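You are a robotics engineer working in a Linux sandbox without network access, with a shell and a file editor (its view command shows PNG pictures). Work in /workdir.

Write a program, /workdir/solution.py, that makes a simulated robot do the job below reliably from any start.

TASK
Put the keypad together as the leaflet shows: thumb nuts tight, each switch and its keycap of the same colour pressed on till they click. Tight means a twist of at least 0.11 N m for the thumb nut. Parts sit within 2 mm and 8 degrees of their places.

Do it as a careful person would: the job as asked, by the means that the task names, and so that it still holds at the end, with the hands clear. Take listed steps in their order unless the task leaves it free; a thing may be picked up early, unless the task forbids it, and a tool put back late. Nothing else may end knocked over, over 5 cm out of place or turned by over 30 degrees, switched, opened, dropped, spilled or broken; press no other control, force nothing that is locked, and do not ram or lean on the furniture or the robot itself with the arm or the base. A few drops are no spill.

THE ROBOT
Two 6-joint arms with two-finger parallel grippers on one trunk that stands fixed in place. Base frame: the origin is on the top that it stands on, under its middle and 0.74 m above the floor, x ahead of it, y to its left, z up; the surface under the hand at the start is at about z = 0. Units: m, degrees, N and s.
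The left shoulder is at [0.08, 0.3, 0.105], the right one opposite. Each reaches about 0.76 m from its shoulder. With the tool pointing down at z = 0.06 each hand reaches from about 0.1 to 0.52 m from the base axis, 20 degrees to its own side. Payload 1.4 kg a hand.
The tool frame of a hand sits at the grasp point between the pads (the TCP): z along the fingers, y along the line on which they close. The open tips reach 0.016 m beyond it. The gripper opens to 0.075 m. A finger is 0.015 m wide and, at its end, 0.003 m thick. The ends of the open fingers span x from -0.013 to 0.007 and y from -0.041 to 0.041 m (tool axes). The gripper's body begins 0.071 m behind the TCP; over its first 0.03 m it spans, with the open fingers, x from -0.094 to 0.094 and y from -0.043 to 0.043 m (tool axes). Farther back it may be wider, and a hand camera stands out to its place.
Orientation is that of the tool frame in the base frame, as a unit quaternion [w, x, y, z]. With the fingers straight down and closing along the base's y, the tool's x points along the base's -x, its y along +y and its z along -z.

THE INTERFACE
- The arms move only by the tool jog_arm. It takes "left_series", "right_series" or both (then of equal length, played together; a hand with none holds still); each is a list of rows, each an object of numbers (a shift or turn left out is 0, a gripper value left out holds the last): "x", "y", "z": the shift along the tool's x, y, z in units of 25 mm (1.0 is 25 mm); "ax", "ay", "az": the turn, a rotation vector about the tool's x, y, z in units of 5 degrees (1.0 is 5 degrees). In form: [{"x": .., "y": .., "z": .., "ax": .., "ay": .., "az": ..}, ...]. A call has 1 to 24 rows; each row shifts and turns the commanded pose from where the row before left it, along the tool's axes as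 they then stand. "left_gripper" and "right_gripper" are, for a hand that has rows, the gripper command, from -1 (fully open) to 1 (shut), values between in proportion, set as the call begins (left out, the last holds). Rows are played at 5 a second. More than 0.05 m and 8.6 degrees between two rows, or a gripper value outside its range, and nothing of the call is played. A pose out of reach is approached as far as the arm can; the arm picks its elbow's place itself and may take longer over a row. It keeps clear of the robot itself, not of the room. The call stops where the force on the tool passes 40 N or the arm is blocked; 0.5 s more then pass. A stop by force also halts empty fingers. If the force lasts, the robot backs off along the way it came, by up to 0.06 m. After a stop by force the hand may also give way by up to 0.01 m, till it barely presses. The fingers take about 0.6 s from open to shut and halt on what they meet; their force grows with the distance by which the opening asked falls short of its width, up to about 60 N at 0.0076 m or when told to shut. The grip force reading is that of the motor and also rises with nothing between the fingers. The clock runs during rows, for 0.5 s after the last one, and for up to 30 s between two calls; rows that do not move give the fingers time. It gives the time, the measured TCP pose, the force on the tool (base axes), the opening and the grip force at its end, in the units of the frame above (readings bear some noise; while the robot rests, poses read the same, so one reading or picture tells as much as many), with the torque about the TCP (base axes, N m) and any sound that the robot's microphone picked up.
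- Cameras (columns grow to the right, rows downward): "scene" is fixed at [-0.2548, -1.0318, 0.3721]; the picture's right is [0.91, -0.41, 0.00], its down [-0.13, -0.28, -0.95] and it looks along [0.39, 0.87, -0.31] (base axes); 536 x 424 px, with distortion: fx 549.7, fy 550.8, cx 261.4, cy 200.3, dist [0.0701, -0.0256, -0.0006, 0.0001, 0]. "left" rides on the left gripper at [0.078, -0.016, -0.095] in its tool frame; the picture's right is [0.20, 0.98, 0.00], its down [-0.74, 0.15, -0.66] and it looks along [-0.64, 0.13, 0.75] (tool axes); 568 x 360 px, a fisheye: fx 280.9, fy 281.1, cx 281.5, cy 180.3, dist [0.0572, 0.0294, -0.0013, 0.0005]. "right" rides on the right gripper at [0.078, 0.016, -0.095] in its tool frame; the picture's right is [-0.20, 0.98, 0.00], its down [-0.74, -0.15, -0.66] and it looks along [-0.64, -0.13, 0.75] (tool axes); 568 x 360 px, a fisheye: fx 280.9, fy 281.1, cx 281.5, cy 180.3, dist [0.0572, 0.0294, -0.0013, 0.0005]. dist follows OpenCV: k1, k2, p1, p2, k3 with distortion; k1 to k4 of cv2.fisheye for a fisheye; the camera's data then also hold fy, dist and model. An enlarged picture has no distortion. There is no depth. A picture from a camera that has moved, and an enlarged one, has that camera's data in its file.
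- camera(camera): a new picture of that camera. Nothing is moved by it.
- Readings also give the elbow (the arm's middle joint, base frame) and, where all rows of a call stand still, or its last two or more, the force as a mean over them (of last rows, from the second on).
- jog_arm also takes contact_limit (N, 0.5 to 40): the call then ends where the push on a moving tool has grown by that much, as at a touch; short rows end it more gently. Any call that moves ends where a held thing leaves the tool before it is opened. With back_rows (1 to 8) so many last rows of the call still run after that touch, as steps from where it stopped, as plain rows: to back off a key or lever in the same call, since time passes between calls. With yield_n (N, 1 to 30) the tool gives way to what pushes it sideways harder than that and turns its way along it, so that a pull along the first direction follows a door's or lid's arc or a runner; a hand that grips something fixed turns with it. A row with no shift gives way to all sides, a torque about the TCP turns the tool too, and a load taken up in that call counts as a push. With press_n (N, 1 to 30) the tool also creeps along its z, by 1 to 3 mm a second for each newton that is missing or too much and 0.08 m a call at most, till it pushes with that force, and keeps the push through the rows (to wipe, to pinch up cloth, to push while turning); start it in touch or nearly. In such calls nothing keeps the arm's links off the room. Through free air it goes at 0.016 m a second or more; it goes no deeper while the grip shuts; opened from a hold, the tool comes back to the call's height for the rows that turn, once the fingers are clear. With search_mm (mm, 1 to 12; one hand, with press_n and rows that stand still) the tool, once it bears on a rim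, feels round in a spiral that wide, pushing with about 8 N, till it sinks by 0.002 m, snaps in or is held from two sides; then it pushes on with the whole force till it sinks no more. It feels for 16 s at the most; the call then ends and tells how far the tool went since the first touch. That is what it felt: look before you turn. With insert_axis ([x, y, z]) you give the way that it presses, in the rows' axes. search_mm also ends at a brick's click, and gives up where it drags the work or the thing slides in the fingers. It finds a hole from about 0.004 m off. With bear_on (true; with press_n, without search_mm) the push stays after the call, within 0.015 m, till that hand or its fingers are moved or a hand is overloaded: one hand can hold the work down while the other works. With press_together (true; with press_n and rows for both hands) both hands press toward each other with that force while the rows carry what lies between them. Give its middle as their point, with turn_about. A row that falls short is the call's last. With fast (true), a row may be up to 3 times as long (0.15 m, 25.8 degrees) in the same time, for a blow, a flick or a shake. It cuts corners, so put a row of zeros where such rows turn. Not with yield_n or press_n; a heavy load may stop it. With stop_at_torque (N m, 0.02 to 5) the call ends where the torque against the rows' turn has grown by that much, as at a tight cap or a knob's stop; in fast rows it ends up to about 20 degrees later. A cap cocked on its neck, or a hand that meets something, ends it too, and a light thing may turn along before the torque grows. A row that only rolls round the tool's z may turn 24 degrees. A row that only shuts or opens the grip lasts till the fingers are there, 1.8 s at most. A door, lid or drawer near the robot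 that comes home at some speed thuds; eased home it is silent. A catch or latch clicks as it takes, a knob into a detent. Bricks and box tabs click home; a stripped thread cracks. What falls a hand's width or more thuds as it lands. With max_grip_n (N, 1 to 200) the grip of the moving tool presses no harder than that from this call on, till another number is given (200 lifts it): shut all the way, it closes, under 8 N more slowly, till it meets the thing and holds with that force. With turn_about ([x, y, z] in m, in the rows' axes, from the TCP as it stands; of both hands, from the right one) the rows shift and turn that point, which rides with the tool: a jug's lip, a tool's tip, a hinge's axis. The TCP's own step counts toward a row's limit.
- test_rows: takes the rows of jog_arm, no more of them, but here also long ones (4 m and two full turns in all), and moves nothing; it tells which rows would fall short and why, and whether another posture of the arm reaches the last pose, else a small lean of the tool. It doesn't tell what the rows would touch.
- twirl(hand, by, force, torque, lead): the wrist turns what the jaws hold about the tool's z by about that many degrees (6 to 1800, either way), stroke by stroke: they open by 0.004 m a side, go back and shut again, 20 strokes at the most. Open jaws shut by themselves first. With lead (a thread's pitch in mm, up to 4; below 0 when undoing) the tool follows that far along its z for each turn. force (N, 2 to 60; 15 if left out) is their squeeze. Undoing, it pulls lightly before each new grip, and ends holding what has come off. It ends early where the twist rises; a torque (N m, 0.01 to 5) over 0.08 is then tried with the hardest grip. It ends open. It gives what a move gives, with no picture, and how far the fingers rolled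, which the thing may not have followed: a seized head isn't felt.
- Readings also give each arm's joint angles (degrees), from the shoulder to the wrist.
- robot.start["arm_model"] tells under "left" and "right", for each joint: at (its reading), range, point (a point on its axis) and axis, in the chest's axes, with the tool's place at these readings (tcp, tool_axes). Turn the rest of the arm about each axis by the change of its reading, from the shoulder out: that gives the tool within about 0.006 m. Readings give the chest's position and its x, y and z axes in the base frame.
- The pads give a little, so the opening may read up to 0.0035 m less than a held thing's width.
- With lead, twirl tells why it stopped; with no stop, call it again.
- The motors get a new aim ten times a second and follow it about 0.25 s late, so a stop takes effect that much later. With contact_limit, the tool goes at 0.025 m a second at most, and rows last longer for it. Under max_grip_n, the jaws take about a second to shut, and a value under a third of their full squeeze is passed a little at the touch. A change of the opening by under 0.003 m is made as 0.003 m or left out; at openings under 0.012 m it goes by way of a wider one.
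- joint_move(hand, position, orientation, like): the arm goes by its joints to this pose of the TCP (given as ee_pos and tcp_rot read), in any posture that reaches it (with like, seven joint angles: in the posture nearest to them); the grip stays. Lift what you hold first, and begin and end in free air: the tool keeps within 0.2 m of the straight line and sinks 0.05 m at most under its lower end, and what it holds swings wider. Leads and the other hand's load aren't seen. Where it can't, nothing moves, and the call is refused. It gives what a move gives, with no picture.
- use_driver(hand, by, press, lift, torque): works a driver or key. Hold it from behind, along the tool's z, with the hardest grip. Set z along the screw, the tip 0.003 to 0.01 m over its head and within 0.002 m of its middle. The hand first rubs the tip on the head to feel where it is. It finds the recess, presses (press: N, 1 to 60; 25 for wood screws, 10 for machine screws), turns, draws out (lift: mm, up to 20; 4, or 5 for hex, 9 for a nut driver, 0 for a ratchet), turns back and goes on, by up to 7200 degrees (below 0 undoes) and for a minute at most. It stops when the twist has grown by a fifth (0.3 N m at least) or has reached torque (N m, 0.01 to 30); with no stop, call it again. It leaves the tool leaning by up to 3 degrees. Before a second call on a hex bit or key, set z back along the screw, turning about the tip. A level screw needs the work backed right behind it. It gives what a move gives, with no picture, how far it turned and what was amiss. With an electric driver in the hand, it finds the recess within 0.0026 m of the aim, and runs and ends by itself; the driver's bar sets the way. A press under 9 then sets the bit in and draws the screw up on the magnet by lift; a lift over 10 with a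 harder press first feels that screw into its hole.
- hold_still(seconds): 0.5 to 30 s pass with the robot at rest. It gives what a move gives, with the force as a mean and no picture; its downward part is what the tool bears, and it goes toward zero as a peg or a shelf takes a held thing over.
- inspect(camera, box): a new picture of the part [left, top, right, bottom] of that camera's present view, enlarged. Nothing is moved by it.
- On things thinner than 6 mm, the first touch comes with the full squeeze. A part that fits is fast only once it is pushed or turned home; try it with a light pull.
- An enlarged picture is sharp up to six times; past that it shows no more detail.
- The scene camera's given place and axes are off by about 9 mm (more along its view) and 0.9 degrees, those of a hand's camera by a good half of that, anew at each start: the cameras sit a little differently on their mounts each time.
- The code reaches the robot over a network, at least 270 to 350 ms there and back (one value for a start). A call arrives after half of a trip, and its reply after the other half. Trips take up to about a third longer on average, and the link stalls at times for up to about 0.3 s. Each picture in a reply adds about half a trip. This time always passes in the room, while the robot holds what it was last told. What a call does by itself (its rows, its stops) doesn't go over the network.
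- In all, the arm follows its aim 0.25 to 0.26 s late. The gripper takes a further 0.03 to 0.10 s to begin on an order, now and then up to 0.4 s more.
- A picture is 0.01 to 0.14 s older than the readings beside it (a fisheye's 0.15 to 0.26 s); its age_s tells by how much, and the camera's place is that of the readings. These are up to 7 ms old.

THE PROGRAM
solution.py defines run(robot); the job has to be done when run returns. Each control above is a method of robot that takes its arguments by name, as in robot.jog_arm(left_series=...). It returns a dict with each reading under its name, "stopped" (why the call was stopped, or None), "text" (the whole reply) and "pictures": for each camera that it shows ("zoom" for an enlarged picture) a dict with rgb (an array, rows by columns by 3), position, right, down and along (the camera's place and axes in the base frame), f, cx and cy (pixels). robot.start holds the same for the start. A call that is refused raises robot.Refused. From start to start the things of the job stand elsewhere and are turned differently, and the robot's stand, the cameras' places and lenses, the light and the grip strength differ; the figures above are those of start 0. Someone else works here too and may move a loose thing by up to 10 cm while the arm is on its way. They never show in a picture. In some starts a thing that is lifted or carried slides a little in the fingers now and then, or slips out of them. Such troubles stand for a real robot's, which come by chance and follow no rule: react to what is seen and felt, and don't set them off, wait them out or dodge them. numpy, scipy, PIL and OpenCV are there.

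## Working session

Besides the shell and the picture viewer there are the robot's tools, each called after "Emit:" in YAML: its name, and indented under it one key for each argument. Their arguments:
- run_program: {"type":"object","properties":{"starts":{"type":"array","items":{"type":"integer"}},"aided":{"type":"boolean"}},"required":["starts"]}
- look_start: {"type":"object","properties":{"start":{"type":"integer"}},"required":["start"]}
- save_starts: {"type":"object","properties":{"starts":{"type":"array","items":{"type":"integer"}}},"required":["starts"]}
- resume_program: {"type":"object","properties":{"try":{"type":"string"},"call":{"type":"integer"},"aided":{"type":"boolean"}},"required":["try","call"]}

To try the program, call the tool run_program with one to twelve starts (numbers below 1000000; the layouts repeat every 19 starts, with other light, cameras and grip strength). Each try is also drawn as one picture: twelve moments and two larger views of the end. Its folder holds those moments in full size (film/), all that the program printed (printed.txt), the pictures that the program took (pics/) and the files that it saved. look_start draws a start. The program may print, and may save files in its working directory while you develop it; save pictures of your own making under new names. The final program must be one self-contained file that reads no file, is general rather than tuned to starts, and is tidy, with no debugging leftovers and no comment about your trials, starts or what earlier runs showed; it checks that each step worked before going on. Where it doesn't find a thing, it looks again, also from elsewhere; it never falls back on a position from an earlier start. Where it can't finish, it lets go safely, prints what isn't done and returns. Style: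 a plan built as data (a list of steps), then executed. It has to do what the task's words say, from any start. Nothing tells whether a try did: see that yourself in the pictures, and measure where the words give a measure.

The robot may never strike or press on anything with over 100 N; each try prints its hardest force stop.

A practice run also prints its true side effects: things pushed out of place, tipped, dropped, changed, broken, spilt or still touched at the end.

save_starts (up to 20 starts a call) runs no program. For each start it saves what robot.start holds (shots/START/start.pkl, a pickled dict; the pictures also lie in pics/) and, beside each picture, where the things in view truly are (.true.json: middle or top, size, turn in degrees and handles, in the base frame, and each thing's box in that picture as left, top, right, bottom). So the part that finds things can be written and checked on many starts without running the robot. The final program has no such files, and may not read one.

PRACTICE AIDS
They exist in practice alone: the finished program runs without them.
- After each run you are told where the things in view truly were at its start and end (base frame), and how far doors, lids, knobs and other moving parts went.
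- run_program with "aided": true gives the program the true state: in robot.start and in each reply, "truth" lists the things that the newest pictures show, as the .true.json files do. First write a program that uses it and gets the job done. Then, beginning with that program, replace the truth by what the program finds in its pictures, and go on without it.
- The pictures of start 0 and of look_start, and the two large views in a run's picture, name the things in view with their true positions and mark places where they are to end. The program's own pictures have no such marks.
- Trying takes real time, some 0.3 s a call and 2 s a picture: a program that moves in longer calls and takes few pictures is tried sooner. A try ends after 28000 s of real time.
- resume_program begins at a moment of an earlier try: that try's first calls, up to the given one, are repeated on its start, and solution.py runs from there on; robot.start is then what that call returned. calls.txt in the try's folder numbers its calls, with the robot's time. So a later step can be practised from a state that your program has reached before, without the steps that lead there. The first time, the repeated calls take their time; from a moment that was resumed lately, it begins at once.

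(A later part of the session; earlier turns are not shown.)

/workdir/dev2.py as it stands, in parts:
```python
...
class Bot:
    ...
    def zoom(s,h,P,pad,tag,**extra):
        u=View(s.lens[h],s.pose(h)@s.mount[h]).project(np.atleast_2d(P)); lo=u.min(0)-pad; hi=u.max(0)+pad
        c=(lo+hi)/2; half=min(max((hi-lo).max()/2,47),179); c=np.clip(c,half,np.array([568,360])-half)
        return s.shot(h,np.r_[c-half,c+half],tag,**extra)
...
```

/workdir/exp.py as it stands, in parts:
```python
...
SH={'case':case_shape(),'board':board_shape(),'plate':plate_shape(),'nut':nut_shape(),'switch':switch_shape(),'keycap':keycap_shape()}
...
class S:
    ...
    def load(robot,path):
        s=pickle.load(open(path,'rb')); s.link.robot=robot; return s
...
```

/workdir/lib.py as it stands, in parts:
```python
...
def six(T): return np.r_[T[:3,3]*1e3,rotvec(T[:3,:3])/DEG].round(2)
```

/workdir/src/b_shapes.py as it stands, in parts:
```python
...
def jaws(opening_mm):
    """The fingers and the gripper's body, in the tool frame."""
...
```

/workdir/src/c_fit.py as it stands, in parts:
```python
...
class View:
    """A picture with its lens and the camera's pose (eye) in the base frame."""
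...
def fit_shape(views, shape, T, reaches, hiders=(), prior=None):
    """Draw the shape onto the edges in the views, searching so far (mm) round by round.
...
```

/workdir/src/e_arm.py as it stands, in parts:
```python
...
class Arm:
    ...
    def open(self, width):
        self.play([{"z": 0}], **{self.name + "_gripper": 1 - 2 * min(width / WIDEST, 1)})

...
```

View /workdir/v/a.png

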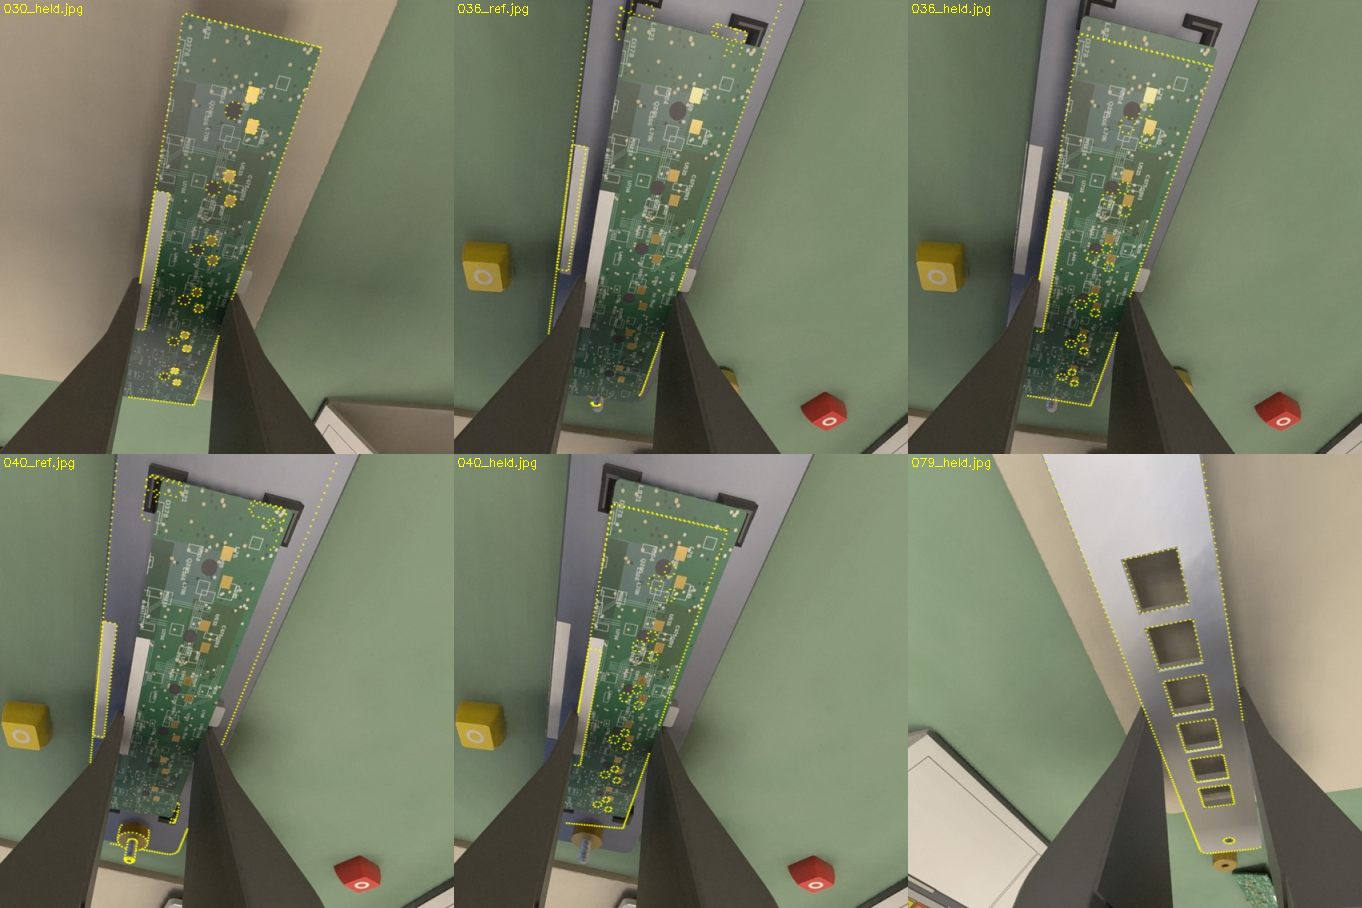

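```bash
cd /workdir; ls runs/010_start2/pics | head -30; sed -n 28,38p runs/010_start2/calls.txt | cut -c1-200; cat > t10.py <<'E'
from exp import *
import json
s=pickle.load(open('runs/010_start2/c1.pkl','rb')); a=s.L
fs=sorted(glob.glob('runs/010_start2/pics/*zoom.png'))
for f in fs[8:11]:
    p=json.load(open(f[:-4]+'.json')); p['rgb']=cv2.imread(f)[:,:,::-1]; v=View(p,a.mount); hid=[(jaws(29),np.eye(4))]
    T=a.grip; print(f,six(T))
    for r in (1.5,0.8,0.4):
        ft=fit_shape([v],SH['board'],T,(r,),hid); T=ft.T; print(r,round(ft.score,2),six(inv(a.grip)@T),(np.sqrt(np.diag(ft.cov))/np.r_[[MM]*3,[DEG]*3]))
E
python3 t10.py
```

```text
000_left.json
000_left.png
000_right.json
000_right.png
000_scene.json
000_scene.png
003_zoom.json
003_zoom.png
004_zoom.json
004_zoom.png
009_zoom.json
009_zoom.png
010_zoom.json
010_zoom.png
014_zoom.json
014_zoom.png
018_zoom.json
018_zoom.png
023_zoom.json
023_zoom.png
027_zoom.json
027_zoom.png
037_zoom.json
037_zoom.png
044_zoom.json
044_zoom.png
049_zoom.json
049_zoom.png
054_zoom.json
054_zoom.png
28 43.2 s jog_arm
29 44.5 s jog_arm
30 44.9 s inspect
31 46.4 s jog_arm
32 49.5 s jog_arm
33 50.6 s jog_arm
34 51.7 s jog_arm
35 52.7 s jog_arm
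36 53.1 s inspect
37 54.7 s jog_arm
38 55.8 s jog_arm
runs/010_start2/pics/037_zoom.png [ 13.32  -0.13  14.32   0.13 179.91  -0.54]
1.5 0.9 [ 0.01  0.   -0.02  0.02 -0.02 -0.  ] [0.04 0.03 0.12 0.53 0.12 0.05]
0.8 0.9 [ 0.    0.   -0.01  0.   -0.   -0.  ] [0.04 0.03 0.12 0.52 0.12 0.05]
0.4 0.9 [-0. -0.  0. -0.  0.  0.] [0.04 0.03 0.12 0.52 0.12 0.05]
runs/010_start2/pics/044_zoom.png [ 13.32  -0.13  14.32   0.13 179.91  -0.54]
1.5 0.89 [ 0.06 -0.   -0.09  0.12  0.03 -0.01] [0.04 0.03 0.12 0.58 0.14 0.05]
0.8 0.89 [ 0.06 -0.   -0.07  0.24  0.07 -0.01] [0.04 0.03 0.13 0.6  0.14 0.05]
0.4 0.89 [ 0.07 -0.   -0.08  0.28  0.07 -0.01] [0.04 0.03 0.13 0.61 0.14 0.05]
runs/010_start2/pics/049_zoom.png [ 13.32  -0.13  14.32   0.13 179.91  -0.54]
1.5 0.59 [ 0.01 -0.05  0.12 -0.28  0.72 -0.21] [0.07 0.04 0.25 1.08 0.25 0.08]
0.8 0.59 [-0.04 -0.12  0.32 -2.07  0.85 -0.26] [0.09 0.05 0.34 1.2  0.35 0.09]
0.4 0.6 [-0.09 -0.14  0.43 -2.72  1.03 -0.19] [0.09 0.05 0.34 1.08 0.35 0.08]
```

```bash
cd /workdir && ls -la . src && wc -l src/*.py exp.py lib.py && cat src/a_geom.py src/b_shapes.py
```

```text
.:
total 303684
drwxr-xr-x  9 agent agent      4096 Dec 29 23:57 .
drwxr-xr-x 22 root  root       4096 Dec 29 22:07 ..
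drwxr-xr-x  2 agent agent      4096 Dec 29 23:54 __pycache__
-rw-r--r--  1 agent agent      4371 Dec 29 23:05 dev.py
-rw-r--r--  1 agent agent      2859 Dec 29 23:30 dev2.py
-rw-r--r--  1 agent agent      5827 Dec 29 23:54 exp.py
-rw-r--r--  1 agent agent       896 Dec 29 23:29 fing.pkl
-rw-r--r--  1 agent agent 310825986 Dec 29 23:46 fits.pkl
-rw-r--r--  1 agent agent      5283 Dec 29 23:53 geo.py
-rw-r--r--  1 agent agent      2192 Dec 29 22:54 kin.py
-rw-r--r--  1 agent agent      1517 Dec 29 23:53 lib.py
-rw-r--r--  1 agent agent       741 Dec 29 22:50 mont.py
-rw-r--r--  1 agent agent      1439 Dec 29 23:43 o1.txt
-rw-r--r--  1 agent agent      1336 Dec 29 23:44 o2.txt
drwxr-xr-x  2 agent agent      4096 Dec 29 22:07 pics
-rw-r--r--  1 agent agent      1225 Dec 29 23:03 rect.py
drwxr-xr-x 19 agent agent      4096 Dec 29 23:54 runs
drwxr-xr-x 21 agent agent      4096 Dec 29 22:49 shots
-rw-r--r--  1 agent agent      2398 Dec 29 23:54 solution.py
drwxr-xr-x  2 agent agent      4096 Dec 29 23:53 src
drwxr-xr-x  3 agent agent      4096 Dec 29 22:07 start0
-rw-r--r--  1 agent agent       904 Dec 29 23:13 t1.py
-rw-r--r--  1 agent agent       492 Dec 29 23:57 t10.py
-rw-r--r--  1 agent agent      3330 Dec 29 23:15 t2.py
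-rw-r--r--  1 agent agent      2332 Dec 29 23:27 t3.py
-rw-r--r--  1 agent agent      3582 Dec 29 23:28 t4.py
-rw-r--r--  1 agent agent      1447 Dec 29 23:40 t5.py
-rw-r--r--  1 agent agent      1741 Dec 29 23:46 t6.py
-rw-r--r--  1 agent agent       554 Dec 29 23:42 t7.py
-rw-r--r--  1 agent agent      1868 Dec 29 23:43 t8.py
-rw-r--r--  1 agent agent      2070 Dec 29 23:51 t9.py
drwxr-xr-x  2 agent agent      4096 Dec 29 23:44 v

src:
total 48
drwxr-xr-x 2 agent agent  4096 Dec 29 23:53 .
drwxr-xr-x 9 agent agent  4096 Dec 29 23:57 ..
-rw-r--r-- 1 agent agent  2090 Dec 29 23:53 a_geom.py
-rw-r--r-- 1 agent agent  8082 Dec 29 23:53 b_shapes.py
-rw-r--r-- 1 agent agent 12045 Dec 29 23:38 c_fit.py
-rw-r--r-- 1 agent agent  3208 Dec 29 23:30 d_chain.py
-rw-r--r-- 1 agent agent 11230 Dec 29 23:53 e_arm.py
   95 src/a_geom.py
  177 src/b_shapes.py
  233 src/c_fit.py
   68 src/d_chain.py
  238 src/e_arm.py
   87 exp.py
   27 lib.py
  925 total
import functools
import itertools
from dataclasses import dataclass, field

import cv2
import numpy as np
from scipy.spatial import ConvexHull
from scipy.spatial.transform import Rotation

MM = 0.001
DEG = np.pi / 180
X, Y, Z = np.eye(3)


# ---------------------------------------------------------------- geometry

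def rot(vector):
    """Rotation matrix of a rotation vector."""
    return cv2.Rodrigues(np.asarray(vector, float))[0]


def rotvec(matrix):
    return Rotation.from_matrix(matrix).as_rotvec()


def pose(R=None, p=(0, 0, 0)):
    T = np.eye(4)
    if R is not None:
        T[:3, :3] = R
    T[:3, 3] = p
    return T


def shift(x=0.0, y=0.0, z=0.0):
    return pose(p=(x, y, z))


def turn(axis, degrees):
    return pose(rot(np.asarray(axis, float) * degrees * DEG))


def inv(T):
    return pose(T[:3, :3].T, -T[:3, :3].T @ T[:3, 3])


def apply(T, points):
    return np.asarray(points, float) @ T[:3, :3].T + T[:3, 3]


def unit(v):
    v = np.asarray(v, float)
    return v / np.maximum(np.linalg.norm(v, axis=-1, keepdims=True), 1e-12)


def norm(v):
    return float(np.linalg.norm(v))


def angle(a, b):
    """Angle between two directions, in degrees."""
    return float(np.arccos(np.clip(unit(a) @ unit(b), -1, 1)) / DEG)


def heading(v):
    return float(np.arctan2(v[1], v[0]) / DEG)


def wrap(degrees, period=360.0):
    return (degrees + period / 2) % period - period / 2


def swing(a, b):
    """The shortest rotation that takes direction a to direction b."""
    axis = np.cross(unit(a), unit(b))
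    if norm(axis) < 1e-9:
        axis = np.cross(a, X if abs(unit(a)[0]) < 0.9 else Y)
    return rot(unit(axis) * angle(a, b) * DEG)


def gap(A, B):
    """Distance (m) and angle (degrees) between two poses."""
    return norm(A[:3, 3] - B[:3, 3]), norm(rotvec(A[:3, :3].T @ B[:3, :3])) / DEG


def blend(A, B, share):
    w = rotvec(A[:3, :3].T @ B[:3, :3])
    return pose(A[:3, :3] @ rot(w * share), A[:3, 3] + share * (B[:3, 3] - A[:3, 3]))


def raised(T, dz):
    return shift(z=dz) @ T


def at_height(T, z):
    return raised(T, z - T[2, 3])


# ---------------------------------------------------------------- shapes of the parts

class Shape:
    """Convex solids and painted lines (given in mm), with points sampled along their edges."""

    def __init__(self, step):
        self.step, self.solids, self.rows = step, [], []

    def _sample(self, a, b, n1, n2, out, smooth, cue, weight):
        length = norm(b - a)
        count = max(1, round(length / self.step))
        for share in (np.arange(count) + 0.5) / count:
            self.rows.append(((a + share * (b - a)) * MM, unit(b - a), n1, n2, out, smooth, cue,
                              weight * min(1.0, length / count / self.step)))

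    def solid(self, corners, cue="", weight=1.0, edges=True):
        """A convex body. cue tells what its outline is known by; weight 0 only hides things."""
        corners = np.asarray(corners, float)
        hull = ConvexHull(corners)
        planes = np.unique(hull.equations.round(5), axis=0)
        self.solids.append((planes[:, :3], -planes[:, 3] * MM, corners[hull.vertices] * MM, cue))
        for i, neighbours in enumerate(hull.neighbors if weight else []):
            for j in neighbours[neighbours > i]:
                n1, n2 = hull.equations[i, :3], hull.equations[j, :3]
                if n1 @ n2 < 0.99995:
                    a, b = corners[np.intersect1d(hull.simplices[i], hull.simplices[j])[:2]]
                    smooth = n1 @ n2 > 0.8 or not edges
                    self._sample(a, b, n1, n2, unit(n1 + n2), smooth, cue, weight)
        return self

    def paint(self, outline, z, cue="", weight=1.0, facing=Z):
        """A closed line in a level face, anticlockwise."""
        points = np.c_[outline, np.full(len(outline), z)]
        for a, b in zip(points, np.roll(points, -1, 0)):
            self._sample(a, b, facing, facing, unit(np.cross(b - a, Z)), False, cue, weight)
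        return self

    def done(self, columns=None):
        (self.points, self.tangents, self.n1, self.n2, self.out, self.smooth, self.cue,
         self.weight) = columns or (np.array(column) for column in zip(*self.rows))
        self.painted = np.all(self.n1 == self.n2, axis=1)
        self.corners = np.vstack([solid[2] for solid in self.solids])
        self.middle = (self.corners.min(0) + self.corners.max(0)) / 2
        return self

    def hull(self, cue=None):
        corners = np.vstack([s[2] for s in self.solids if cue in (None, s[3])])
        return corners[ConvexHull(corners).vertices]

    def hides(self, eye, points):
        """Which of the points lie behind one of the solids, seen from the eye (own frame)."""
        hidden = np.zeros(len(points), bool)
        rays = eye - points
        for normals, offsets, _, _ in self.solids:
            outside = points @ normals.T - offsets + 0.06 * MM
            closing = rays @ normals.T
            with np.errstate(divide="ignore", invalid="ignore"):
                t = -outside / closing
            enter = np.where(closing < 0, t, 0).max(1).clip(0)
            leave = np.where(closing > 0, t, 1).min(1).clip(None, 1)
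            hidden |= (enter < leave) & ~((closing == 0) & (outside > 0)).any(1)
        return hidden


def oblong(length, width, radius=0.0, at=(0, 0), arcs=4):
    """Outline of a rectangle with rounded corners."""
    points = []
    for k, sign in enumerate(((1, 1), (-1, 1), (-1, -1), (1, -1))):
        centre = np.multiply(sign, (length / 2 - radius, width / 2 - radius)) + at
        for a in (k + np.linspace(0, 1, arcs if radius else 1)) * np.pi / 2:
            points.append(centre + radius * np.array([np.cos(a), np.sin(a)]))
    return np.array(points)


def circle(diameter, at=(0, 0), sides=24):
    a = np.arange(sides) * 2 * np.pi / sides
    return np.c_[np.cos(a), np.sin(a)] * diameter / 2 + at


def loft(*levels):
    """Corners of a body given as (height, outline) levels."""
    return np.vstack([np.c_[outline, np.full(len(outline), z)] for z, outline in levels])


def prism(outline, bottom, top):
    return loft((bottom, outline), (top, outline))


def joined(placed):
    """One shape made of several, each given with its pose."""
    whole, columns = Shape(0), []
    for shape, T in placed:
        R, p = T[:3, :3], T[:3, 3]
        whole.solids += [(n @ R.T, d + n @ R.T @ p, apply(T, corners), cue) for n, d, corners, cue in shape.solids]
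        columns.append([apply(T, shape.points), *(v @ R.T for v in (shape.tangents, shape.n1, shape.n2, shape.out)),
                        shape.smooth, shape.cue, shape.weight])
    return whole.done([np.concatenate(column) for column in zip(*columns)])


COLOURS = ("red", "orange", "yellow", "green", "blue", "purple")
HOLES = (np.arange(6) - 2.5) * 19.05
STUDS = (-86.0, 86.0)
FINGER = ((16, -3.7, 7.0, 2.8), (2.3, -16.2, 7.0, 5.3), (-11.3, -25.7, 7.1, 7.6), (-45, -40, 7.45, 21.3),
          (-71, -40, 7.5, 30))  # along the tool's z: back edge, front edge and thickness


def case_shape():
    """The white stripe is on the -y side."""
    shape = Shape(1.5).solid(prism(oblong(203.6, 53.4, 6), 0, 9.5), weight=0.5)
    shape.solid(prism(oblong(116, 18), 9.5, 13.3), weight=0.5)
    for x in STUDS:
        shape.solid(prism(circle(16, (x, 0)), 9.5, 16.15), weight=2)
        stud = circle(4.9, (x, 0), 16)
        shape.solid(loft((16.15, stud), (27, stud), (27.6, circle(3.7, (x, 0), 16))), weight=1.5)
    for sign in itertools.product((-1, 1), repeat=2):
        shape.solid(prism(oblong(9.1, 2.7, at=np.multiply(sign, (61.5, 16.65))), 9.5, 14.7), weight=0.5)
        shape.solid(prism(oblong(2.7, 8.6, at=np.multiply(sign, (64.7, 13.7))), 9.5, 14.7), weight=0.5)
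    return shape.paint(oblong(50, 4.8, at=(0, -24.3)), 9.6, "light", 2).done()


def board_shape():
    """The white stripe is on the -y side."""
    shape = Shape(1.2).solid(prism(oblong(126, 30), 0, 1.6))
    for x in HOLES:
        shape.paint(circle(4, (x, 0), 8), 1.6, "dark", 0.7)
        for at in ((x - 3.8, 3.3), (x + 2.5, 5.4)):
            shape.paint(oblong(3, 2.6, at=at), 1.6, "light", 0.7)
    return shape.paint(oblong(50.2, 4.2, at=(0, -12.95)), 1.7, "light", 1.5).done()


def plate_shape():
    shape = Shape(1.5).solid(prism(oblong(194, 34, 4.2), 0, 4), weight=0.7)
    for x in STUDS:
        shape.paint(circle(5.8, (x, 0), 12), 4, "dark", 2)
    for x in HOLES:
        shape.paint(oblong(14.4, 14.4, at=(x, 0)), 4)
    return shape.done()


def nut_shape():
    """The collar is underneath."""
    shape = Shape(0.6).solid(prism(circle(11, sides=32), 0, 3), "tint")
    rim = circle(18, sides=40)
    shape.solid(loft((3, rim), (11.4, rim), (12, circle(16.8, sides=40))), "tint")
    return shape.paint(circle(5.8), 12).paint(circle(5.6), 0, facing=-Z).done()


def switch_shape():
    def square(side, radius=0.85):
        return oblong(side, side, radius)

    shape = Shape(0.6).solid(loft((0, square(12.8)), (1.15, square(14.1)), (4.5, square(14.1))), "dark", 0.4)
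    shape.solid(prism(square(15.6, 0.4), 4.5, 5.7), "tint")
    shape.solid(loft((5.7, square(14.1)), (8, square(13.5)), (11.1, square(11.3))), "tint")
    shape.solid(prism(square(5.35, 0), 11.1, 12.2), "pale")
    for sides in ((4.1, 1.3), (1.3, 4.1)):
        shape.solid(prism(oblong(*sides), 12.2, 16.15), "pale")
    return shape.done()


def keycap_shape():
    body = loft((0, oblong(18, 18, 1.3)), (4.85, oblong(17.75, 17.75, 1.3)), (11.7, oblong(14.15, 14.15, 1.4)))
    shape = Shape(0.6).solid(body, "tint")
    return shape.paint(circle(7.35), 11.7, "pale").paint(circle(4.6)[::-1], 11.7, "pale").done()


@functools.lru_cache(None)
def jaws(opening_mm):
    """The fingers and the gripper's body, in the tool frame."""
    shape = Shape(1.0).solid(prism(oblong(60, 140, at=(-22, 0)), -110, -71), weight=0)
    levels = [(z, np.array([[back, 0], [front, 0], [front + 0.4, thick], [back + 1, thick]]) + (0, opening_mm / 2))
              for z, back, front, thick in FINGER]
    for side, k in itertools.product((1, -1), range(4)):
        shape.solid(loft(*levels[k:k + 2]) * (1, side, 1), "dark", float(k < 3), edges=False)
    return shape.done()
```

```bash
cd /workdir && cat src/c_fit.py src/d_chain.py
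```

```text
# ---------------------------------------------------------------- pictures and pose fitting

class View:
    """A picture with its lens and the camera's pose (eye) in the base frame."""

    def __init__(self, picture, eye):
        self.rgb = np.ascontiguousarray(picture["rgb"]) if "rgb" in picture else None
        self.eye = eye
        self.f = np.array([picture["f"], picture.get("fy", picture["f"])])
        self.c = np.array([picture["cx"], picture["cy"]])
        self.lens = picture.get("model") if "dist" in picture else None
        self.dist = np.asarray(picture.get("dist", ()), float)
        self.cues, self._channels = {}, {}

    @property
    def size(self):
        return np.array(self.rgb.shape[1::-1])

    def project(self, points):
        """Pixels of points of the base frame."""
        P = apply(inv(self.eye), points)
        if self.lens == "fisheye":
            r = np.hypot(P[..., 0], P[..., 1]) + 1e-12
            a = np.arctan2(r, P[..., 2])
            bent = a * np.polyval(np.r_[self.dist[::-1], 1], np.minimum(a, 1.5) ** 2)
            return P[..., :2] * (bent / r)[..., None] * self.f + self.c
        flat = P[..., :2] / np.maximum(P[..., 2:], 1e-3)
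        if self.lens:
            r2 = np.minimum((flat ** 2).sum(-1, keepdims=True), 1.0)
            flat = flat * (1 + self.dist[0] * r2 + self.dist[1] * r2 ** 2)
        return flat * self.f + self.c

    def rays(self, pixels):
        """Directions, in the base frame, in which these pixels look."""
        flat = ((np.asarray(pixels, float) - self.c) / self.f).reshape(-1, 1, 2)
        if self.lens:
            lens = cv2.fisheye if self.lens == "fisheye" else cv2
            flat = lens.undistortPoints(flat, np.eye(3), self.dist)
        rays = unit(np.c_[flat.reshape(-1, 2), np.ones(len(flat))]) @ self.eye[:3, :3].T
        return rays.reshape(np.shape(pixels)[:-1] + (3,))

    def on_level(self, pixels, z):
        """Where the rays of these pixels meet the level z."""
        rays = self.rays(pixels)
        reach = (z - self.eye[2, 3]) / np.minimum(rays[..., 2:], -1e-3)
        return self.eye[:3, 3] + rays * reach

    def inside(self, pixels, margin=0):
        return np.all((pixels >= margin) & (pixels <= self.size - 1 - margin), axis=-1)

    def scale(self, point):
        """Pixels per metre at a point."""
        return self.f[0] / max(apply(inv(self.eye), point)[2], 0.01)

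    def channels(self, blur):
        """Brightness, two colour differences and the cue pictures, smoothed."""
        key = blur, tuple(map(id, self.cues.values()))
        if key not in self._channels:
            r, g, b = self.rgb.astype(np.float32).transpose(2, 0, 1)
            layers = [(r + g + b) / 3, 0.8 * (r - g), 0.7 * ((r + g) / 2 - b), *self.cues.values()]
            self._channels[key] = [cv2.GaussianBlur(np.float32(a), (0, 0), blur) for a in layers]
        return self._channels[key]


@dataclass
class Fit:
    """A fitted pose, the share of its visible edges that were found, and its uncertainty."""
    T: np.ndarray
    score: float = 0.0
    seen: float = 0.0
    cov: np.ndarray = field(default_factory=lambda: np.eye(6))


def visible_edges(view, shape, T, hiders):
    """Indices of the shape's edge points that show in the view, and which of them are outline."""
    eye = apply(inv(T), view.eye[:3, 3])
    toward = unit(eye - shape.points)
    f1, f2 = (toward * shape.n1).sum(1), (toward * shape.n2).sum(1)
    outline = (f1 > 0) != (f2 > 0)
    shown = outline | (~shape.smooth & (f1 > 0.05) & (f2 > 0.05))
    shown &= np.abs((toward * shape.tangents).sum(1)) < 0.97
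    index = np.flatnonzero(shown & view.inside(view.project(apply(T, shape.points)), 4))
    index = index[~shape.hides(eye, shape.points[index])]
    for other, where in hiders:
        back = inv(where)
        index = index[~other.hides(apply(back, view.eye[:3, 3]), apply(back @ T, shape.points[index]))]
    return index, outline[index] | shape.painted[index]


def edge_profiles(view, shape, T, index, outline, reach, use_cues):
    """Edge strength across each edge point: its pixel, the normal, the offsets and the strengths."""
    P = apply(T, shape.points[index])
    pixel = view.project(P)
    along = unit(view.project(P + 1e-4 * shape.tangents[index] @ T[:3, :3].T) - pixel)
    across = along[:, ::-1] * (1, -1)
    outward = view.project(P + 1e-4 * shape.out[index] @ T[:3, :3].T) - pixel
    across *= np.where((across * outward).sum(1) < 0, -1, 1)[:, None]
    stride = 1.0 if reach <= 12 else 2.0 if reach <= 30 else 3.0
    offsets = np.arange(-np.ceil(reach / stride) - 2, np.ceil(reach / stride) + 3) * stride
    grid = pixel[:, None] + offsets[None, :, None] * across[:, None]
    grids = [np.float32(grid + k * 1.5 * stride * along[:, None]) for k in (-1, 0, 1)]
    layers = view.channels(0.8 * stride)[:None if use_cues else 3]
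    values = np.array([sum(cv2.remap(a, g, None, cv2.INTER_LINEAR, borderMode=cv2.BORDER_REPLICATE)
                           for g in grids) / 3 for a in layers])
    drop = values[:, :, :-2] - values[:, :, 2:]
    level = values[0].mean(1, keepdims=True) + 25
    strength = np.sqrt((drop[:3] ** 2).sum(0)) / level
    cue = np.where(outline, shape.cue[index], "")
    for name, sign in (("light", 1), ("dark", -1)):
        strength[cue == name] *= sign * drop[0][cue == name] > 0
    for name, fall in zip(view.cues if use_cues else (), drop[3:]):
        strength[cue == name] = 0.6 * fall[cue == name].clip(0)
    return pixel, across, offsets[1:-1], strength


def edge_peaks(offsets, strength):
    """Local maxima of the profiles: their places to a fraction of a pixel and their weights."""
    left, middle, right = strength[:, :-2], strength[:, 1:-1], strength[:, 2:]
    peak = (middle >= left) & (middle > right) & (middle > 0.02)
    fraction = 0.5 * (left - right) / np.minimum(left - 2 * middle + right, -1e-9)
    place = offsets[1:-1] + (offsets[1] - offsets[0]) * fraction.clip(-0.5, 0.5)
    return place, np.where(peak, middle ** 2 / (middle ** 2 + 0.06 ** 2), 0)


def fit_shape(views, shape, T, reaches, hiders=(), prior=None):
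    """Draw the shape onto the edges in the views, searching so far (mm) round by round.

    prior is (pose, spreads of x, y, z in m, spreads of the turns about them in degrees).
    """
    T0, spread_p, spread_r = prior or (T, (0.03,) * 3, (30,) * 3)
    stiffness = np.diag(1 / np.r_[spread_p, np.multiply(spread_r, DEG)] ** 2)
    result = Fit(T)
    for reach_mm in reaches:
        found = []
        for view in views:
            index, outline = visible_edges(view, shape, T, hiders)
            if len(index):
                scale = view.scale(apply(T, shape.points[index].mean(0)))
                reach = float(np.clip(reach_mm * MM * scale, 2.5, 75))
                pixel, across, *profiles = edge_profiles(view, shape, T, index, outline, reach, reach > 5)
                found.append((view, index, reach, pixel, across, *edge_peaks(*profiles)))
        if not found:
            return Fit(T)
        for sharpness in (0.6, 0.45, 0.33, 0.25):
            centre = apply(T, shape.middle)
            H, hits, total = stiffness.copy(), 0.0, 0.0
            g = stiffness @ np.r_[apply(T0, shape.middle) - centre, rotvec(T0[:3, :3] @ T[:3, :3].T)]
            for view, index, reach, pixel, across, place, merit in found:
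                P = apply(T, shape.points[index])
                miss = place - ((view.project(P) - pixel) * across).sum(1)[:, None]
                width = max(reach * sharpness, 0.8)
                best = np.arange(len(P)), (merit * np.exp(-0.5 * (miss / (1.5 * width)) ** 2)).argmax(1)
                miss, weight = miss[best], shape.weight[index]
                pull = weight * merit[best] / (1 + (miss / width) ** 2) ** 2 / max(width, 1.5) ** 2
                C = apply(inv(view.eye), P)
                grad = across * view.f / C[:, 2:]
                grad = np.c_[grad, -(grad * C[:, :2]).sum(1) / C[:, 2]] @ view.eye[:3, :3].T
                J = np.c_[grad, np.cross(P - centre, grad)]
                H += J.T @ (J * pull[:, None])
                g += J.T @ (pull * miss)
                hits += weight @ (merit[best] * np.exp(-0.5 * (miss / 1.5) ** 2))
                total += weight.sum()
            step = np.linalg.solve(H, g)
            T = pose(p=centre + step[:3]) @ pose(rot(step[3:])) @ pose(p=-centre) @ T
        result = Fit(T, hits / total, total, np.linalg.inv(H))
    return result


def overhead(view, centre, half, grain):
    """The view's picture as if its camera looked straight down, at grain metres a pixel."""
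    height, count = view.eye[2, 3] - centre[2], int(2 * half / grain)
    corner = (view.eye[:2, 3] - centre[:2]) * (1, -1) / grain + (count - 1) / 2
    flat = View({"f": height / grain, "cx": corner[0], "cy": corner[1]},
                pose(np.diag([1.0, -1, -1]), view.eye[:3, 3]))
    points = flat.on_level(np.stack(np.meshgrid(np.arange(count), np.arange(count)), -1), centre[2])
    pixels = view.project(points)
    blur = 0.4 * grain * view.scale(centre)
    source = cv2.GaussianBlur(view.rgb, (0, 0), blur) if blur > 0.6 else view.rgb
    flat.rgb = cv2.remap(source, np.float32(pixels), None, cv2.INTER_LINEAR, borderMode=cv2.BORDER_REPLICATE)
    flat.valid = view.inside(pixels, 2) & (apply(inv(view.eye), points)[..., 2] > 0.01)
    return flat


def edge_field(flat, blur):
    """Edge directions as complex numbers of twice their angle, faint edges counting less."""
    layers = flat.channels(0.8)[:3]
    total = sum((cv2.Sobel(a, -1, 1, 0) + 1j * cv2.Sobel(a, -1, 0, 1)) ** 2 for a in layers)
    total = total / (4 * (cv2.GaussianBlur(layers[0], (0, 0), 3) + 25)) ** 2
    total = np.complex64(total / (np.abs(total) + 0.07 ** 2) * flat.valid)
    pairs = total.view(np.float32).reshape(total.shape + (2,))
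    return cv2.GaussianBlur(pairs, (0, 0), blur)


def match_shape(flat, shape, T, turns, scales=(1.0,), count=3, hiders=(), reach=None):
    """The likeliest poses of a level shape in an overhead view: T shifted, turned and raised."""
    index, _ = visible_edges(flat, shape, T, hiders)
    if len(index) < 8:
        return []
    P, centre = apply(T, shape.points[index]), apply(T, shape.middle)
    middle = flat.project(centre)
    places = (flat.project(P) - middle) @ (1, 1j)
    across = (flat.project(P + 1e-4 * shape.tangents[index] @ T[:3, :3].T) - middle) @ (1, 1j) - places
    across = -across ** 2 / np.abs(across) ** 2 * shape.weight[index] / shape.weight[index].sum()
    field_ = edge_field(flat, 1.2)
    spectrum = cv2.dft(field_)
    size = len(field_)
    columns, rows = np.meshgrid(np.arange(size), np.arange(size))
    allowed = np.hypot(columns - middle[0], rows - middle[1]) * flat.eye[2, 3] / flat.f[0] < (reach or 9)
    found = []
    for degrees, scale in itertools.product(turns, scales):
        spin = np.exp(-1j * degrees * DEG)
        spots = places * spin * scale
        template = np.zeros((size, size), np.complex64)
        np.add.at(template, (np.rint(spots.imag).astype(int) % size, np.rint(spots.real).astype(int) % size),
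                  across * spin ** 2)
        product = cv2.mulSpectrums(spectrum, cv2.dft(template.view(np.float32).reshape(size, size, 2)), 0,
                                   conjB=True)
        scores = cv2.idft(product, flags=cv2.DFT_SCALE)[..., 0] * allowed
        for _ in range(2):
            _, score, _, pixel = cv2.minMaxLoc(scores)
            cv2.circle(scores, pixel, 4, 0, -1)
            level = flat.eye[2, 3] - (flat.eye[2, 3] - centre[2]) / scale
            found.append((score, pose(p=flat.on_level(pixel, level)) @ turn(Z, degrees) @ pose(p=-centre) @ T))
    best = []
    for score, T in sorted(found, key=lambda item: -item[0]):
        pixel = flat.project(apply(T, shape.middle))
        if all(norm(pixel - other) > 4 or gap(T, B)[1] > 20 for _, B, other in best):
            best.append((score, T, pixel))
            if len(best) == count:
                break
    return [item[:2] for item in best]


# ---------------------------------------------------------------- kinematics

JOINTS = [0, 1, 3, 4, 5, 6]


class Chain:
    """One arm's joints: base, shoulder, elbow, wrist pitch, wrist lean and roll, in degrees."""

    def __init__(self, model, chest):
        self.at = np.array(model["at"])[JOINTS]
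        self.low, self.high = np.array(model["range"])[JOINTS].T
        self.points = np.array(model["point"])[JOINTS] + chest
        self.axes = unit(np.array(model["axis"])[JOINTS])
        self.tool = pose(Rotation.from_matrix(np.transpose(model["tool_axes"])).as_matrix(),
                         np.add(model["tcp"], chest))
        self.foot = self.points[0] * (1, 1, 0)
        wrist = self.points[5] + self.axes[5] * ((self.points[4] - self.points[5]) @ self.axes[5])
        self.wrist = apply(inv(self.tool), wrist)
        self.shoulder = norm(self.points[1, :2] - self.foot[:2]), self.points[1, 2]
        self.links = np.linalg.norm(np.diff(np.vstack([self.points[1:4], wrist]), axis=0), axis=1)
        outward = unit((wrist - self.foot) * (1, 1, 0))
        self.signs = np.sign([self.axes[0] @ Z, 1, 1, 1, self.axes[4] @ outward,
                              self.axes[5] @ self.tool[:3, 2]])
        self.zero = self._bends(self.tool)

    def frames(self, q):
        """The tool's pose, and the joints' points and axes."""
        R, t, points, axes = np.eye(3), np.zeros(3), [], []
        for point, axis, change in zip(self.points, self.axes, (q - self.at) * DEG):
            points.append(R @ point + t)
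            axes.append(R @ axis)
            step = rot(axes[-1] * change)
            R, t = step @ R, step @ (t - points[-1]) + points[-1]
        return pose(R, t) @ self.tool, np.array(points), np.array(axes)

    def forward(self, q):
        return self.frames(q)[0]

    def _bends(self, T):
        wrist = apply(T, self.wrist) - self.foot
        base = np.arctan2(wrist[1], wrist[0])
        x, _, z = (rot(-base * Z) @ T[:3, :3]).T
        pitch = np.arctan2(-z[0], -z[2])
        upper, fore, hand = self.links
        ahead = np.hypot(*wrist[:2]) + hand * np.sin(pitch) - self.shoulder[0]
        up = wrist[2] + hand * np.cos(pitch) - self.shoulder[1]
        span = np.hypot(ahead, up)
        if not abs(upper - fore) < span < upper + fore:
            return None
        elbow = np.pi - np.arccos((upper ** 2 + fore ** 2 - span ** 2) / (2 * upper * fore))
        shoulder = np.arctan2(ahead, up) - np.arctan2(fore * np.sin(elbow), upper + fore * np.cos(elbow))
        back = rot(pitch * Y) @ -X
        roll = np.arctan2(np.cross(back, x) @ z, back @ x)
        return np.array([base, shoulder, elbow, pitch - shoulder - elbow, np.arcsin(z[1]), roll]) / DEG

    def solve(self, T, margin=0.0):
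        """Joint angles for a tool pose, or None where they would not keep the margin to their stops."""
        bends = self._bends(T)
        if bends is None:
            return None
        middle = (self.low + self.high) / 2
        q = middle + wrap(self.at + self.signs * (bends - self.zero) - middle)
        return q if self.slack(q) >= margin else None

    def slack(self, q):
        return min((q - self.low).min(), (self.high - q).min())
```

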